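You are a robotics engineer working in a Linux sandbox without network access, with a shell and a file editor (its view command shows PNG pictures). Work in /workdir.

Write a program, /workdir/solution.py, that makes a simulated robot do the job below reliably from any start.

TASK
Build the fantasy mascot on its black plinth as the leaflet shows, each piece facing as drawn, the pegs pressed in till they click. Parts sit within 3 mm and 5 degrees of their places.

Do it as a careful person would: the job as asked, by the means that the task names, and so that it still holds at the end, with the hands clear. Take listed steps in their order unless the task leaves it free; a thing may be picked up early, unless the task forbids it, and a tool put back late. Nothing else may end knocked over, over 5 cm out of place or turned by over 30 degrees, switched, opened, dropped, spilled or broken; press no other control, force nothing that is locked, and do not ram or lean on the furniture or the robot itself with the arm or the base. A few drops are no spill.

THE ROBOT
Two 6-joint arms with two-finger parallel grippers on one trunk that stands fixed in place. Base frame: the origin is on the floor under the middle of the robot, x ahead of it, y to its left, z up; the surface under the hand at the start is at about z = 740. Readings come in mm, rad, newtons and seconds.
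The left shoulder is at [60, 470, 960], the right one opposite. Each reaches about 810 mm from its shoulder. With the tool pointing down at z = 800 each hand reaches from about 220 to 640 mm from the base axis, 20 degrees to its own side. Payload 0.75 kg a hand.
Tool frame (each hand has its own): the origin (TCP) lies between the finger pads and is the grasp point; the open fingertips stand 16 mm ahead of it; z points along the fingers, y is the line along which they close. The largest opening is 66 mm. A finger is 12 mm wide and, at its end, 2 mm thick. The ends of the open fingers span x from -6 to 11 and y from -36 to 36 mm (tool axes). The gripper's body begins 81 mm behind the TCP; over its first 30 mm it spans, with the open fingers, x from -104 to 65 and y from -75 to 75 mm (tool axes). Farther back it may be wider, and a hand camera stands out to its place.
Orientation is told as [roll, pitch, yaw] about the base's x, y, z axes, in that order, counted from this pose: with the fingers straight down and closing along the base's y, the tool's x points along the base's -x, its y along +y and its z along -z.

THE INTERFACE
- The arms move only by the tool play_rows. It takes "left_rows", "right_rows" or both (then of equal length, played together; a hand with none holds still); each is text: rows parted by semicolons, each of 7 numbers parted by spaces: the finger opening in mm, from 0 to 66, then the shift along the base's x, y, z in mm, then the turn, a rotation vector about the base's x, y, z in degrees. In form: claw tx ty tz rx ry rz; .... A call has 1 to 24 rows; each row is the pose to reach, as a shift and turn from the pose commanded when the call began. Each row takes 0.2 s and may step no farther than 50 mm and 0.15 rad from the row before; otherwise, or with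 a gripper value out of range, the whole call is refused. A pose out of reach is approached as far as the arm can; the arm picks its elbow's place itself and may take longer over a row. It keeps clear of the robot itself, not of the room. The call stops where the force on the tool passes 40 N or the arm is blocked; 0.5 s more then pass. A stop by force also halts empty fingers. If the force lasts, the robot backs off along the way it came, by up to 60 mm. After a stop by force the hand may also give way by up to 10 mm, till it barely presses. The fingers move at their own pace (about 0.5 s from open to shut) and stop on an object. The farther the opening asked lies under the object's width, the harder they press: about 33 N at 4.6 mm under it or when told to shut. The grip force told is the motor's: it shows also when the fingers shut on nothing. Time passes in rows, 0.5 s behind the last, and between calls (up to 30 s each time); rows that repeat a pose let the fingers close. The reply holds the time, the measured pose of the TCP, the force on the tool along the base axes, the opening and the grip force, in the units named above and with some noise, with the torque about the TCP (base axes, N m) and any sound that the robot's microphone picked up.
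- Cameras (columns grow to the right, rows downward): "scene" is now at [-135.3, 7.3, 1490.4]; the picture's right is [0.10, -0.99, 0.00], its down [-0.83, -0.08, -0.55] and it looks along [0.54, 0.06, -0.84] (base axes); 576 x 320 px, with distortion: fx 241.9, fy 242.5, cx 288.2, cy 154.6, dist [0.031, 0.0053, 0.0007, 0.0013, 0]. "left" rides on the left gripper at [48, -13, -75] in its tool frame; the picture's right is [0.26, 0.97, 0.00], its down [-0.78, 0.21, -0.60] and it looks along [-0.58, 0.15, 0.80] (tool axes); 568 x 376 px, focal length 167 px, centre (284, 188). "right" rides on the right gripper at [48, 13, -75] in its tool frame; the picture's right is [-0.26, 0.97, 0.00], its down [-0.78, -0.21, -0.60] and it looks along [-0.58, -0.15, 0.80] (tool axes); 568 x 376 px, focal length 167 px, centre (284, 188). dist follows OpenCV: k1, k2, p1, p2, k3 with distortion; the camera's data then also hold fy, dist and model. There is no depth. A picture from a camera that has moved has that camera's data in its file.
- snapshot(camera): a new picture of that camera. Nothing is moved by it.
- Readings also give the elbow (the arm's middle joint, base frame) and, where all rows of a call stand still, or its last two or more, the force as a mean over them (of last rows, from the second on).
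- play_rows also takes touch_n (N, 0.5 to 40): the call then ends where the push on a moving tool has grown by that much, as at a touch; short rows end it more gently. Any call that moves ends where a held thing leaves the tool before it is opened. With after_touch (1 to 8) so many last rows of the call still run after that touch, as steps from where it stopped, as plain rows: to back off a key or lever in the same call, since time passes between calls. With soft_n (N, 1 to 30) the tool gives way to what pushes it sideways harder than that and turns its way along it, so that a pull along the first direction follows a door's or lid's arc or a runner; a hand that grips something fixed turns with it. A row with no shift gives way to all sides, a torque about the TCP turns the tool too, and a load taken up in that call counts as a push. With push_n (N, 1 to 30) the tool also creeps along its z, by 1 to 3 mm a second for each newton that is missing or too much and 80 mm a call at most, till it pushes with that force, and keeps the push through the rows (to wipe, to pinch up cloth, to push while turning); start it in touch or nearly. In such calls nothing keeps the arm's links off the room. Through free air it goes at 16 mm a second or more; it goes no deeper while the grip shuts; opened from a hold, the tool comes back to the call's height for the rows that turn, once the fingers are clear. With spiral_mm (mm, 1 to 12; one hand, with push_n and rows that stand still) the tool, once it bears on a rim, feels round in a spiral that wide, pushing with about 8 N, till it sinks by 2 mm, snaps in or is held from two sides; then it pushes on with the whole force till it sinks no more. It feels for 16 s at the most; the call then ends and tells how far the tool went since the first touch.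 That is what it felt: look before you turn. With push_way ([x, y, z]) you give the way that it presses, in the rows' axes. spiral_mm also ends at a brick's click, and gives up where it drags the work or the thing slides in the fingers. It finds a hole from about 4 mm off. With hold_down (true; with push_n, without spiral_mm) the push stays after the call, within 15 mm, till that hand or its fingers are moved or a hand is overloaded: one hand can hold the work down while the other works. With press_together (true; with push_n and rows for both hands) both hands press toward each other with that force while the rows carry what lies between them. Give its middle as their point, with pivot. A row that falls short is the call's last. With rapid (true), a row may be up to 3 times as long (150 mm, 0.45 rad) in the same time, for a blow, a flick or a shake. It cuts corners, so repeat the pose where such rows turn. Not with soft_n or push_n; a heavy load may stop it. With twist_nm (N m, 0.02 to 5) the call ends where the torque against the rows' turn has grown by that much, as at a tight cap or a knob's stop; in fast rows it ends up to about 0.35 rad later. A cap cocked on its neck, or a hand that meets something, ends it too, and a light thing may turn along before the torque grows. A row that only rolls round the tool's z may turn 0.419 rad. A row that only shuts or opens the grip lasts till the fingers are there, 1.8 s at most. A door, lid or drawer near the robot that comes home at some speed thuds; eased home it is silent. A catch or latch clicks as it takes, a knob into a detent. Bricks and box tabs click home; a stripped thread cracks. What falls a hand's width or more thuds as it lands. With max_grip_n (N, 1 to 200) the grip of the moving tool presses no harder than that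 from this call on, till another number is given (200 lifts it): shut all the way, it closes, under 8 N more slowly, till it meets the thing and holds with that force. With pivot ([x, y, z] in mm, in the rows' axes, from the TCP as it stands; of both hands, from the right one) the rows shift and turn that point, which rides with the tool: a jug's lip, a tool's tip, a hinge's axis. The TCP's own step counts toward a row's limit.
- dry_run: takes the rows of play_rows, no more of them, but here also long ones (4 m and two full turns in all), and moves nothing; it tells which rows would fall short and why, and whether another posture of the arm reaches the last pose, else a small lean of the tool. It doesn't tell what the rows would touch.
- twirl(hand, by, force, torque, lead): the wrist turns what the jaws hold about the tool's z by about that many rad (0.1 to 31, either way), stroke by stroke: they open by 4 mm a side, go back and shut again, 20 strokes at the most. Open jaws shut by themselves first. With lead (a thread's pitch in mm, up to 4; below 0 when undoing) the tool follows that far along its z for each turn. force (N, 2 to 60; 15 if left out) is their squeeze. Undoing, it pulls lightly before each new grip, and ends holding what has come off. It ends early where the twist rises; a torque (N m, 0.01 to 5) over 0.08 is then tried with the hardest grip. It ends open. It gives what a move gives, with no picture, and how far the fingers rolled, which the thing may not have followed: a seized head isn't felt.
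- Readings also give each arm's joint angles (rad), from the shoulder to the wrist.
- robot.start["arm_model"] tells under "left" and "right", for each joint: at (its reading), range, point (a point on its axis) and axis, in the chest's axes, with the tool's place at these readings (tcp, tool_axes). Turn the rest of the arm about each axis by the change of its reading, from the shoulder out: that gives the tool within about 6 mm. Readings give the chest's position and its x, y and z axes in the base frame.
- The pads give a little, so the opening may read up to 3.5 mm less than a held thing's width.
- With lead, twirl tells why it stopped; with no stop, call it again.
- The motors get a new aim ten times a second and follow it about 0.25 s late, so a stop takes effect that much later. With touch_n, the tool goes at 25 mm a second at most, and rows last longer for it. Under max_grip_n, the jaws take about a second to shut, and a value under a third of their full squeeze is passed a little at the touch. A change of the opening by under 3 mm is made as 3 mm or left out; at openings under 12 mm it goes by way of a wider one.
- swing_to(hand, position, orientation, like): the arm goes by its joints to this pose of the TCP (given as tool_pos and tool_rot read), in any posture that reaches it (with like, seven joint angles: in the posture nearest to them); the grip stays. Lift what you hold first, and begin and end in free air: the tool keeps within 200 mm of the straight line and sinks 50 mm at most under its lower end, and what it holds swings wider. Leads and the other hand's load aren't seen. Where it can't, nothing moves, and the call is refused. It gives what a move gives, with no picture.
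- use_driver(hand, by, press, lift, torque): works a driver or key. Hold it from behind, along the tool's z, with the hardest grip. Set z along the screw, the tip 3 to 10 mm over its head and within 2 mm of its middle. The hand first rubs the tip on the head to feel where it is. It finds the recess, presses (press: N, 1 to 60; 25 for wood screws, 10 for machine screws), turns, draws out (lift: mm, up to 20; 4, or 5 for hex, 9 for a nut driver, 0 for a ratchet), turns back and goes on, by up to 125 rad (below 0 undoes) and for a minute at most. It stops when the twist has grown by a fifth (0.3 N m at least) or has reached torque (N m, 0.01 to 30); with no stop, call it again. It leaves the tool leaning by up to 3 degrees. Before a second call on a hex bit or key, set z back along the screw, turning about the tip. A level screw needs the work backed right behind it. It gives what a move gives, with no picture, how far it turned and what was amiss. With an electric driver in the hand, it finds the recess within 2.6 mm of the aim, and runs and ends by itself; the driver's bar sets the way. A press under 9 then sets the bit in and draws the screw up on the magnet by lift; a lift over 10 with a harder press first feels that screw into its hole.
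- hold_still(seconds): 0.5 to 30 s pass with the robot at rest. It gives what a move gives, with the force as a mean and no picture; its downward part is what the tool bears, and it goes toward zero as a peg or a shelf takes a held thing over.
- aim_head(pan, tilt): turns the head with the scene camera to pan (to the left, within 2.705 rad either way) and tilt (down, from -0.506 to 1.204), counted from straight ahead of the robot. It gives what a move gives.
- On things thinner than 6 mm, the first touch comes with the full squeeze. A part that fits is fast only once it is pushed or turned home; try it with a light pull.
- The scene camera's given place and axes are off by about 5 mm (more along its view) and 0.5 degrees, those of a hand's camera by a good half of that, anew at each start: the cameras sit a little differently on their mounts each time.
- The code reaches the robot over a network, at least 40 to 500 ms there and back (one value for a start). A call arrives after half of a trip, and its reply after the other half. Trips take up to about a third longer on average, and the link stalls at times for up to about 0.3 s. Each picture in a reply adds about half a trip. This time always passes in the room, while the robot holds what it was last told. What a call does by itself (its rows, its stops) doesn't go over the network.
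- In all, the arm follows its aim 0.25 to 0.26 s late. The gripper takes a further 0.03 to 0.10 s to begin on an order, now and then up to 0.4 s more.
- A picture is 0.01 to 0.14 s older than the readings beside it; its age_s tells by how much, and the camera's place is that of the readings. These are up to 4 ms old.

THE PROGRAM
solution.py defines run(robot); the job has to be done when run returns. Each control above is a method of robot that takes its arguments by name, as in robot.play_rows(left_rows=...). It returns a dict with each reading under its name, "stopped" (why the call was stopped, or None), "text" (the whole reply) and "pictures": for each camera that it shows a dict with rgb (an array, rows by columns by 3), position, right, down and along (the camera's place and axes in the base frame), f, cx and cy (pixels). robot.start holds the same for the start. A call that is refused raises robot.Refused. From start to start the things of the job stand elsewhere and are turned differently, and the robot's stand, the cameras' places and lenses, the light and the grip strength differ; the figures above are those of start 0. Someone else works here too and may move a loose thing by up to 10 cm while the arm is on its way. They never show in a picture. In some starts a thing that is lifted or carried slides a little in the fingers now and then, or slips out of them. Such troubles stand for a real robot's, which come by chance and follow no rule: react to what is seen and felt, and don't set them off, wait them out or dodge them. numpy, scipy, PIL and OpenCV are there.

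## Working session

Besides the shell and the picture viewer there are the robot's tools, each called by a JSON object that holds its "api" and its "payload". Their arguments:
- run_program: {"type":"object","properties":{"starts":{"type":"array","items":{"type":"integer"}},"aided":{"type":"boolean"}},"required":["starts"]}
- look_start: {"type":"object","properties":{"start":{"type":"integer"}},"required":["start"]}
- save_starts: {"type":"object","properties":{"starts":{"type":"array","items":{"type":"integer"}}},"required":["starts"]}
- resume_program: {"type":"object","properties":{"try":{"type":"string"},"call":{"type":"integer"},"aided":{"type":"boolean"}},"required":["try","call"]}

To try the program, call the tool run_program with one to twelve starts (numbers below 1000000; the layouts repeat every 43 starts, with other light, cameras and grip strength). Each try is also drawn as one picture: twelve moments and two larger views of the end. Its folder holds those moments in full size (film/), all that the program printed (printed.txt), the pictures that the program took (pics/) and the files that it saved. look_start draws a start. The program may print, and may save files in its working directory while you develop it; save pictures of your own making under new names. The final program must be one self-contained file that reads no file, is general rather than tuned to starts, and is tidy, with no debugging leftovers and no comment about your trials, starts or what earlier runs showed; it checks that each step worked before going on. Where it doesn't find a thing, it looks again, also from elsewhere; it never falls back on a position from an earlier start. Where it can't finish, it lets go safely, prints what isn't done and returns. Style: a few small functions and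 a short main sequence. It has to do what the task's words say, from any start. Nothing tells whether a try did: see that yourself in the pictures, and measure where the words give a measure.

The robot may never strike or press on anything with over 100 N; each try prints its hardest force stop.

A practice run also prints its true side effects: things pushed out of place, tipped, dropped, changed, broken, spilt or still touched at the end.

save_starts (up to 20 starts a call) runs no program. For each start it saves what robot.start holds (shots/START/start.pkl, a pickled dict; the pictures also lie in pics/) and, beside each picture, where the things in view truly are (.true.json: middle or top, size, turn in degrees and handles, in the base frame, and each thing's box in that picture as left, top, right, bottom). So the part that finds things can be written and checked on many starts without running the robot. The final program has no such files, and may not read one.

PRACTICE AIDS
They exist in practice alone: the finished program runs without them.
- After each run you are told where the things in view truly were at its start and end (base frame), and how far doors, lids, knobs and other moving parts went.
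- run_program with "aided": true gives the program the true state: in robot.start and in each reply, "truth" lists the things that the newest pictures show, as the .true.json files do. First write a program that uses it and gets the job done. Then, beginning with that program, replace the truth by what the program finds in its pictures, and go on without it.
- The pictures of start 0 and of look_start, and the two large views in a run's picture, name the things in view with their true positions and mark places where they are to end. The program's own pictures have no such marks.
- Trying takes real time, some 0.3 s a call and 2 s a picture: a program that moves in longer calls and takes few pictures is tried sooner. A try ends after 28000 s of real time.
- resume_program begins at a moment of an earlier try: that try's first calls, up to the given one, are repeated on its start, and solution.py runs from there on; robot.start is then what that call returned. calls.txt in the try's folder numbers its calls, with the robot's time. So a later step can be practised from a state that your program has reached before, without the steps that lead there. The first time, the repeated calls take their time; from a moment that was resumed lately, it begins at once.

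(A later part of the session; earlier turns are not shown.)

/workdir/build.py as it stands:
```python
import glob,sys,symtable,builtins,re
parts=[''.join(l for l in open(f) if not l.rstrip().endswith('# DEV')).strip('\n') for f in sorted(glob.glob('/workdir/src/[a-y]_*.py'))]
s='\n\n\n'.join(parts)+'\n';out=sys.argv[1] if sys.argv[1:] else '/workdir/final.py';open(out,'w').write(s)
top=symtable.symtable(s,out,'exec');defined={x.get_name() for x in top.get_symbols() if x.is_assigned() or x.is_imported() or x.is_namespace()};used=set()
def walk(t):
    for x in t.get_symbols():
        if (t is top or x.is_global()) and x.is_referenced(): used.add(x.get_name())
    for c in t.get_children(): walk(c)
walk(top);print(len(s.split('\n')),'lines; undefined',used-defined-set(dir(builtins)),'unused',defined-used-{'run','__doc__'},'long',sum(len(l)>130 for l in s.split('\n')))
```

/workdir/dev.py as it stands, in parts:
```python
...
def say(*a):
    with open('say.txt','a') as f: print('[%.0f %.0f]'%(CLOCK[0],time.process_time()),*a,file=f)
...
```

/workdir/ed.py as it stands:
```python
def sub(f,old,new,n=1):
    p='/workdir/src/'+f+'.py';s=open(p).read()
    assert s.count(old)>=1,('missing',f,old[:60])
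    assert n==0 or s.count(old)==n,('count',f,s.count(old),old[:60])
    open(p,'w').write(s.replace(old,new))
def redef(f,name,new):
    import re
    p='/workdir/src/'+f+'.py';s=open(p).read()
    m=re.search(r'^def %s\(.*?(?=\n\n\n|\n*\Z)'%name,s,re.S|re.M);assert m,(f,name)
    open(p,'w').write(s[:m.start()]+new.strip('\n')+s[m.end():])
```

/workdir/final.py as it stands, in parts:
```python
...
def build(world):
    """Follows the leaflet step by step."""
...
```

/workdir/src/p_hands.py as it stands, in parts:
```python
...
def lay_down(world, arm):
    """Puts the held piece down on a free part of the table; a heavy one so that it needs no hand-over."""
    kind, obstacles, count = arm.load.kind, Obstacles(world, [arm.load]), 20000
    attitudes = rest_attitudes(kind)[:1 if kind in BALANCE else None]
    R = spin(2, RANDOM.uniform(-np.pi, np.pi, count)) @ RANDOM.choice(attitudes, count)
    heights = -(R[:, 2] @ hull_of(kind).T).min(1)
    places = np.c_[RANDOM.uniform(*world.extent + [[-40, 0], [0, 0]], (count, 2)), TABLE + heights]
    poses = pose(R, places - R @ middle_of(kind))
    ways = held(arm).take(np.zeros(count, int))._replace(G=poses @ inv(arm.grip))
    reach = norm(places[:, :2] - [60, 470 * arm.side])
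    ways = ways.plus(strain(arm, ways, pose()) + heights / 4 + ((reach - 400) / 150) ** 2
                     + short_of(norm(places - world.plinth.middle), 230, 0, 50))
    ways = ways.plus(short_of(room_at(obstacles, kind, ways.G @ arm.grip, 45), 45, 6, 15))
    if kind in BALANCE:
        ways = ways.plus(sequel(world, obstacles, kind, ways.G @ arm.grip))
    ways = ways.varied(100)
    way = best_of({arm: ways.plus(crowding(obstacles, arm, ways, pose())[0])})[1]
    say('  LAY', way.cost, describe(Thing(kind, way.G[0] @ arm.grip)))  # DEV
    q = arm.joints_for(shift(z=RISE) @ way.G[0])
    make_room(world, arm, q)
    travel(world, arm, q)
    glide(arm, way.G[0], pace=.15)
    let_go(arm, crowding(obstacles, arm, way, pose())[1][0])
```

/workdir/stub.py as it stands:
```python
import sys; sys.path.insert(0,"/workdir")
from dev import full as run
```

View /workdir/v/a.png

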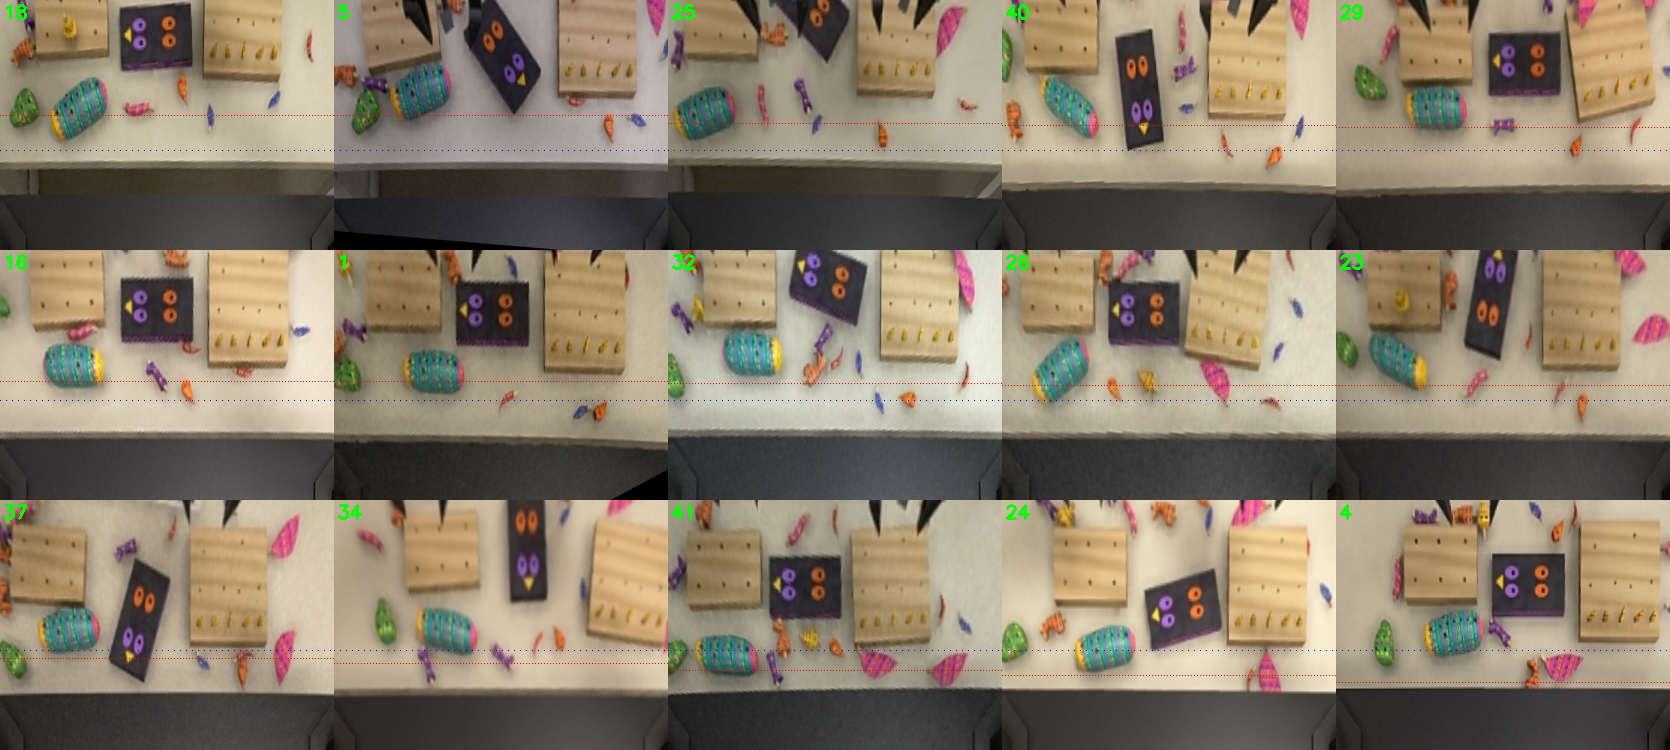

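```bash
cd /workdir; python3 - <<'E'
from ed import *
sub('p_hands',"*world.extent + [[-40, 0], [0, 0]]","*world.extent")
E
python3 build.py
```

```text
2732 lines; undefined set() unused {'Seat'} long 6
```

{"api": "run_program", "payload": {"starts": [43,48]}}

```text
start 43: the program crashed; ended at 3170 s after 2906 calls; force stops 0; side effects: none; picture: runs/043_start43/film.png
truly, at the start (base frame, mm): mascot plinth middle [465.0, -20.0, 751.0], turned -90.0 degrees; mascot body middle [329.0, 87.0, 773.0], turned 78.0 degrees; front leg middle [600.0, 235.0, 749.0], turned -2.0 degrees; front leg middle [289.0, 241.0, 749.0], turned 121.0 degrees; big hind leg middle [445.0, 363.0, 750.0], turned 91.0 degrees; big hind leg middle [581.0, -99.0, 750.0], turned -99.0 degrees; back spine middle [379.0, -188.0, 771.0], turned -95.0 degrees; back spine middle [376.0, -230.0, 771.0], turned 85.0 degrees; back spine middle [373.0, -275.0, 771.0], turned -5.0 degrees; back spine middle [368.0, -320.0, 771.0], turned -95.0 degrees; back spine middle [364.0, -361.0, 771.0], turned 85.0 degrees; ruffed neck middle [520.0, 482.0, 757.0], turned 104.0 degrees; curved tail middle [594.0, 50.0, 748.0], turned 87.0 degrees; left wing middle [468.0, -438.0, 754.0], turned -52.0 degrees; right wing middle [666.0, -242.0, 747.0], turned 178.0 degrees; mascot head middle [319.0, 326.0, 761.0], turned 117.0 degrees
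truly, at the end (base frame, mm): mascot plinth middle [455.0, -12.0, 751.0], turned -88.0 degrees; mascot body middle [449.0, -13.0, 851.0], turned -88.0 degrees; big hind leg middle [473.0, -51.0, 791.0], turned -88.0 degrees; big hind leg middle [613.0, -32.0, 750.0], turned -81.0 degrees; back spine middle [364.0, -361.0, 771.0], turned 85.0 degrees; ruffed neck middle [520.0, 482.0, 757.0], turned 104.0 degrees; curved tail middle [436.0, 448.0, 748.0], turned -32.0 degrees; left wing middle [468.0, -438.0, 754.0], turned -52.0 degrees; right wing middle [287.0, -264.0, 747.0], turned -36.0 degrees; mascot head middle [319.0, 326.0, 761.0], turned 117.0 degrees; tail flame middle [324.0, -45.0, 747.0], turned -110.0 degrees; left horn middle [592.0, -444.0, 744.0], turned 120.0 degrees; left ear middle [380.0, -412.0, 745.0], turned 20.0 degrees; right horn middle [331.0, -78.0, 746.0], turned -54.0 degrees; right ear middle [308.0, -398.0, 745.0], turned -30.0 degrees; large drying block middle [452.0, -282.0, 751.0], turned -95.0 degrees
the hind leg could not be fitted
the front leg could not be fitted
the body could not be fitted
Traceback (most recent call last):
  File "/workdir/dev.py", line 107, in full
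    try: run(Spy(robot))
         ~~~^^^^^^^^^^^^
  File "/workdir/src/s_main.py", line 157, in run
    build(world)
    ~~~~~^^^^^^^
  File "/workdir/src/s_main.py", line 146, in build
    seat = hardest(world, seats)
  File "/workdir/src/s_main.py", line 30, in hardest
    return seats[0] if len(seats) == 1 else max(seats, key=lambda seat: drawback(seat, seats) - drawback(seat, []))
                                            ~~~^^^^^^^^^^^^^^^^^^^^^^^^^^^^^^^^^^^^^^^^^^^^^^^^^^^^^^^^^^^^^^^^^^^^
  File "/workdir/src/s_main.py", line 30, in <lambda>
    return seats[0] if len(seats) == 1 else max(seats, key=lambda seat: drawback(seat, seats) - drawback(seat, []))
                                                                        ~~~~~~~~^^^^^^^^^^^^^
  File "/workdir/src/s_main.py", line 27, in drawback
    obstacles = Obstacles(world, coming=[Thing(other.kind, goal_of(world, other)) for other in others if other is not seat])
                                                           ~~~~~~~^^^^^^^^^^^^^^
  File "/workdir/src/o_plan.py", line 27, in goal_of
    return host_of(world, seat).T @ shift(*seat.place)
           ~~~~~~~^^^^^^^^^^^^^
  File "/workdir/src/o_plan.py", line 23, in host_of
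    return next(thing for thing in world.things if thing.kind == seat.host)
StopIteration

start 48: the program ran to its end; ended at 5939 s after 3219 calls; force stops 0; side effects: mz spine0 on the floor; mz spine3 on the floor; picture: runs/043_start48/film.png
truly, at the start (base frame, mm): mascot plinth middle [487.0, -5.0, 751.0], turned 45.0 degrees; mascot body middle [402.0, 226.0, 773.0], turned -74.0 degrees; front leg middle [686.0, 300.0, 749.0], turned -157.0 degrees; front leg middle [428.0, 365.0, 749.0], turned -10.0 degrees; big hind leg middle [449.0, 455.0, 750.0], turned -6.0 degrees; big hind leg middle [587.0, 143.0, 750.0], turned 6.0 degrees; back spine middle [440.0, -195.0, 771.0], turned -90.0 degrees; back spine middle [440.0, -237.0, 771.0], turned 90.0 degrees; back spine middle [441.0, -282.0, 771.0], turned 0.0 degrees; back spine middle [440.0, -327.0, 771.0], turned -90.0 degrees; back spine middle [440.0, -369.0, 771.0], turned 90.0 degrees; ruffed neck middle [670.0, 363.0, 757.0], turned -139.0 degrees; curved tail middle [667.0, 241.0, 748.0], turned 168.0 degrees; left wing middle [602.0, -471.0, 744.0], turned -126.0 degrees; right wing middle [599.0, -228.0, 800.0], turned -90.0 degrees; mascot head middle [370.0, 392.0, 761.0], turned -52.0 degrees
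truly, at the end (base frame, mm): mascot plinth middle [482.0, -4.0, 751.0], turned 44.0 degrees; mascot body middle [483.0, -3.0, 853.0], turned 44.0 degrees; front leg middle [436.0, -25.0, 791.0], turned 43.0 degrees; front leg middle [460.0, -49.0, 791.0], turned 45.0 degrees; big hind leg middle [523.0, 11.0, 791.0], turned 44.0 degrees; big hind leg middle [499.0, 36.0, 791.0], turned 44.0 degrees; back spine middle [475.0, -11.0, 893.0], turned 44.0 degrees; back spine middle [461.0, -24.0, 891.0], turned 46.0 degrees; ruffed neck middle [437.0, -47.0, 896.0], turned 45.0 degrees; curved tail middle [539.0, 51.0, 907.0], turned 44.0 degrees; left wing middle [502.0, -30.0, 919.0], turned 43.0 degrees; right wing middle [456.0, 18.0, 919.0], turned 44.0 degrees; mascot head middle [421.0, -63.0, 940.0], turned 45.0 degrees; tail flame middle [548.0, 60.0, 966.0], turned 44.0 degrees; left horn middle [428.0, -75.0, 977.0], turned 45.0 degrees; left ear middle [458.0, -55.0, 972.0], turned 45.0 degrees
the spine could not be fitted
the spine could not be fitted
```

```bash
cd /workdir
./lg 043_start43 0 1500 "FOUND|PLAN|PRESSED|SEAT|CUT|TROUBLE|ANEW|POKE|DRAW|BURDEN|SITE|PUSHED|LAY|GAVE|ASTRAY" 70 190
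```

```text
[284 38] FOUND 20 [278.848 -441.215 664.304 489.017]
[284 47] SITE right wing [663.7 -234.6 746.3] yaw 179 tilt 112 low 739.0 30.0
[305 50] LAY [1.753] right wing [286. -262. 747.3] yaw -35 tilt 113 low 740.0
[318 56] PLAN front leg (-44, 17, 0) left 1 burden 0.2 cost 4.0 at [-5. 1. 4.] z [0.26 -0.97 -0.01] y [-0.97 -0.26 0.03] w 29 p 30 wedge -0.01 front leg [280.9 244.8 746.2] yaw 121 tilt 90 l
[434 63] PRESSED 22.0 of 22 [0. -0.04 -1. ] [-0.8 -2.5 -1. ] [3.7 3.6 18.4] 0.0 0
[439 64] SEAT front leg clicks 0 True [0.3 0.7 1.5] mm [-0.1 -0. -0.6] deg [-43.7 17.7 1.5]
[439 64] ANEW left cost 1.2 at [8. 0. 20.] z [0.84 -0. -0.54] y [0. 1. -0.] w 14 p 16 wedge 0.18
[476 66] PRESSED 28.0 of 28 [-0.02 0.12 -1. ] [0.1 0.4 -1.9] [4.7 -9. 21.8] 0.0 1
[480 66] SEAT front leg clicks 1 True [0.5 0.1 -0.1] mm [0.3 1.1 0.3] deg [-43.5 17.1 -0.1]
[480 69] PLAN hind leg (42, 17, 0) left 1 burden 0.2 cost 4.9 at [-6. 3. 4.] z [0.29 -0.93 0.21] y [-0.95 -0.26 0.16] w 35 p 35 wedge 0.01 hind leg [436. 368.8 745.6] yaw 92 tilt 88 low 735.
[590 76] PRESSED 14.0 of 32 [-0. -0.02 -1. ] [0.2 0.1 -1.1] [1.6 2. 11.5] 0.0 1
[595 77] SEAT hind leg clicks 1 True [0.4 -0.3 -0.2] mm [0.1 -0.3 0.5] deg [42.4 16.7 -0.2]
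[595 90] BURDEN inf 30.041882685491736 hind leg [609.2 -36.5 748.4] yaw -95 tilt 88 low 738.3 ('push', 'right', 'hind leg')
[632 91] PUSHED [28. 25. 0.] off [-3.2 -0.6 -0.2] mm [0.2 5.2 0.1] deg hind leg [609.3 -25.5 747.8] yaw -80 tilt 89 low 737.8 True
[632 100] BURDEN inf 38.260946121272106 hind leg [609.3 -25.5 747.8] yaw -80 tilt 89 low 737.8 ('set_aside', 'left', 'tail')
[662 100] TROUBLE 429 the fingers missed the tail ['fill', 'place', 'fetch', 'set_aside', 'pick', 'take_hold']
[676 111] BURDEN inf 38.00294224354225 hind leg [609.3 -25.5 747.8] yaw -80 tilt 89 low 737.8 ('set_aside', 'left', 'tail')
[701 112] LAY [2.202] tail [425.4 453.2 748.5] yaw -31 tilt 93 low 739.8
[712 127] BURDEN inf inf hind leg [609.3 -25.5 747.8] yaw -80 tilt 89 low 737.8 None
[712 127] TROUBLE 452 no hand can get at the hind leg ['fill', 'place', 'fetch']
[740 138] BURDEN inf inf hind leg [609.5 -25.4 747.9] yaw -80 tilt 89 low 738.0 None
[740 138] TROUBLE 460 no hand can get at the hind leg ['fill', 'place', 'fetch']
[766 153] BURDEN inf inf hind leg [609.4 -25.6 748. ] yaw -80 tilt 89 low 738.0 None
[766 153] TROUBLE 468 no hand can get at the hind leg ['fill', 'place', 'fetch']
[796 169] BURDEN inf inf hind leg [609.5 -25.5 747.9] yaw -80 tilt 89 low 738.0 None
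[796 169] TROUBLE 476 no hand can get at the hind leg ['fill', 'place', 'fetch']
[829 183] BURDEN inf inf hind leg [609.3 -25.4 748. ] yaw -80 tilt 89 low 738.1 None
[829 183] TROUBLE 484 no hand can get at the hind leg ['fill', 'place', 'fetch']
[859 198] BURDEN inf inf hind leg [609.4 -25.5 748.1] yaw -80 tilt 89 low 738.1 None
[859 198] TROUBLE 492 no hand can get at the hind leg ['fill', 'place', 'fetch']
[888 212] BURDEN inf inf hind leg [609.8 -25.4 748. ] yaw -80 tilt 89 low 738.1 None
[888 212] TROUBLE 500 no hand can get at the hind leg ['fill', 'place', 'fetch']
[917 226] BURDEN inf inf hind leg [609.4 -25.6 748. ] yaw -80 tilt 89 low 738.1 None
[917 226] TROUBLE 508 no hand can get at the hind leg ['fill', 'place', 'fetch']
[945 240] BURDEN inf inf hind leg [609.7 -25.5 747.9] yaw -80 tilt 89 low 737.9 None
[945 240] TROUBLE 516 no hand can get at the hind leg ['fill', 'place', 'fetch']
[973 254] BURDEN inf inf hind leg [609.5 -25.5 747.9] yaw -80 tilt 89 low 738.0 None
[973 254] TROUBLE 524 no hand can get at the hind leg ['fill', 'place', 'fetch']
[1000 268] BURDEN inf inf hind leg [609.5 -25.4 748. ] yaw -80 tilt 89 low 738.1 None
[1000 268] TROUBLE 532 no hand can get at the hind leg ['fill', 'place', 'fetch']
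[1028 268] GAVE UP the hind leg could not be fitted
[1033 271] PLAN front leg (-44, -17, 0) left 1 burden 2.1 cost 8.3 at [1. 0. 24.] z [0.01 -0.97 0.26] y [-1. 0. 0.04] w 16 p 17 wedge 0.68 front leg [593.4 241.6 744.7] yaw -2 tilt 90 low 73
[1081 275] CUT ['stopped in row 9 (right hand): the held thing left the tool; the commanded pose is now the measured one']
[1082 275] TROUBLE 569 the front leg slipped out of the fingers ['fill', 'place', 'insert', 'travel', 'follow', 'check_hold']
[1120 279] TROUBLE 616 no front leg is to be found ['fill', 'place', 'fetch']
[1149 280] TROUBLE 657 no front leg is to be found ['fill', 'place', 'fetch']
[1178 282] TROUBLE 698 no front leg is to be found ['fill', 'place', 'fetch']
[1207 284] TROUBLE 739 no front leg is to be found ['fill', 'place', 'fetch']
[1236 285] TROUBLE 780 no front leg is to be found ['fill', 'place', 'fetch']
[1265 287] TROUBLE 821 no front leg is to be found ['fill', 'place', 'fetch']
[1294 289] TROUBLE 862 no front leg is to be found ['fill', 'place', 'fetch']
[1322 291] TROUBLE 903 no front leg is to be found ['fill', 'place', 'fetch']
[1352 292] TROUBLE 944 no front leg is to be found ['fill', 'place', 'fetch']
[1381 294] TROUBLE 985 no front leg is to be found ['fill', 'place', 'fetch']
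[1410 296] TROUBLE 1026 no front leg is to be found ['fill', 'place', 'fetch']
[1440 298] GAVE UP the front leg could not be fitted
[1445 298] PLAN body (0.5, 0, 86.8) left 0 burden 0.8 cost 3.8 at [1. -0. -8.] z [0.3 -0. -0.95] y [-0. -1. 0.] w 57 p 58 wedge -0.13 body [323.8 90.2 770.3] yaw 78 tilt 1 low 736.0
```

View /workdir/runs/043_start43/film.png

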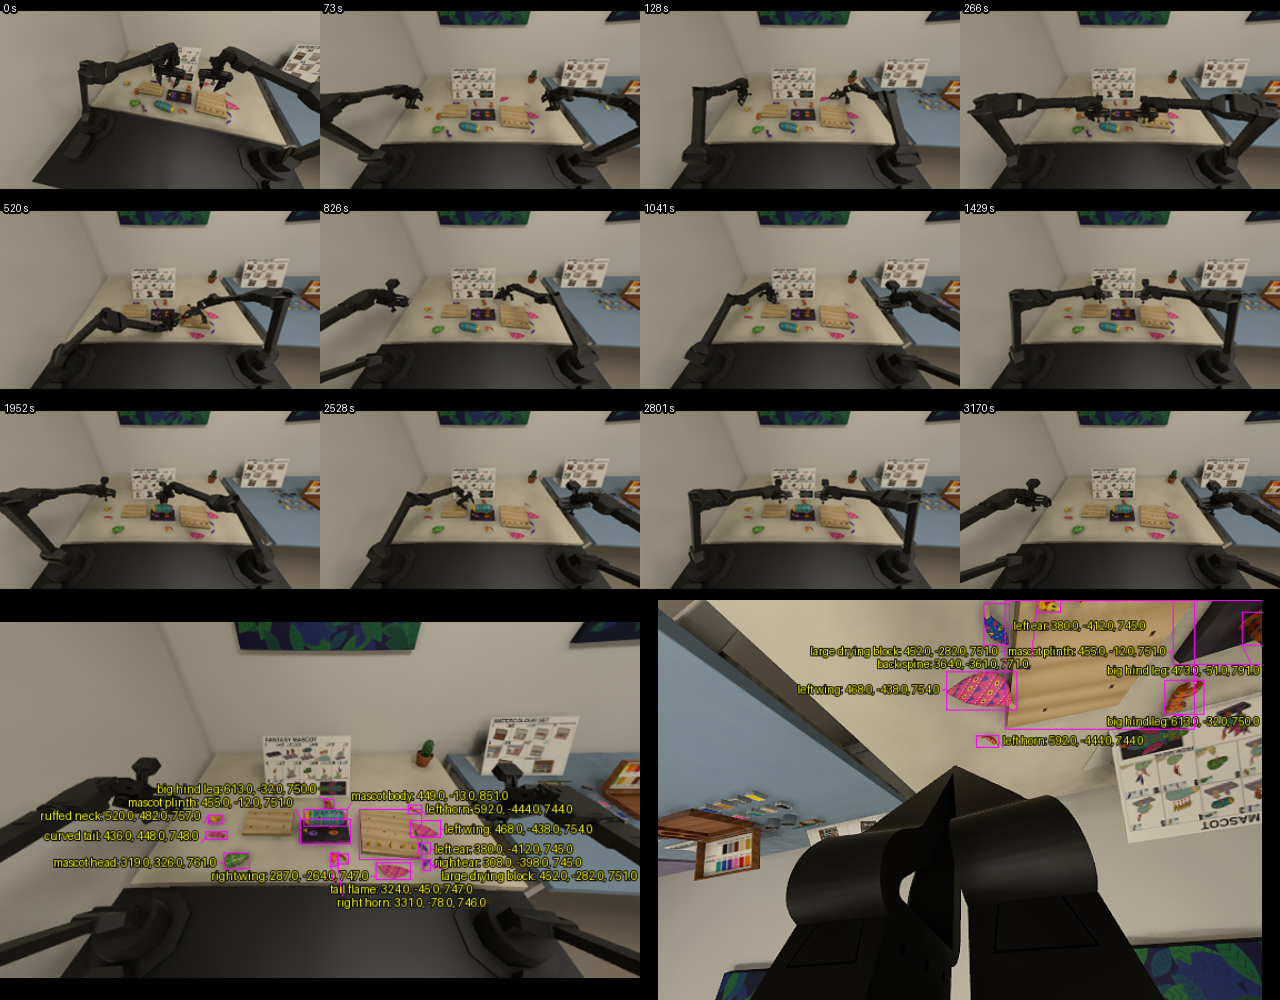

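```bash
cd /workdir && ls && wc -l src/*.py
```

```text
L
__pycache__
bak
bot.py
build.py
cases.py
collect.py
conv.py
data.py
dev.py
ed.py
exp.py
exp_prep.py
export.py
fake.py
final.py
kfit.py
kin.py
leaf.py
lg
mb.py
mb2.py
models
o1.txt
o2.txt
ov.py
pics
ref1.py
runs
say.txt
seed.py
sfm.py
sheet.py
shots
solution.py
src
start0
stub.py
t.py
t1.py
t2.py
t3.py
t4.py
t5.py
t6.py
tcal.py
tcal2.py
tcal3.py
tg.py
tp.py
tru.py
ts.py
tseat.py
tw.py
unw.py
up.py
v
    87 src/a_geo.py
   117 src/b_parts.py
   138 src/c_model.py
   122 src/d_compare.py
    60 src/e_kin.py
   102 src/f_arm.py
    94 src/g_world.py
   157 src/h_view.py
   164 src/i_find.py
   244 src/k_move.py
    72 src/l_survey.py
   253 src/m_search.py
   126 src/n_grasp.py
   168 src/o_plan.py
   244 src/p_hands.py
   273 src/q_seat.py
   149 src/r_free.py
   162 src/s_main.py
  2732 total
```

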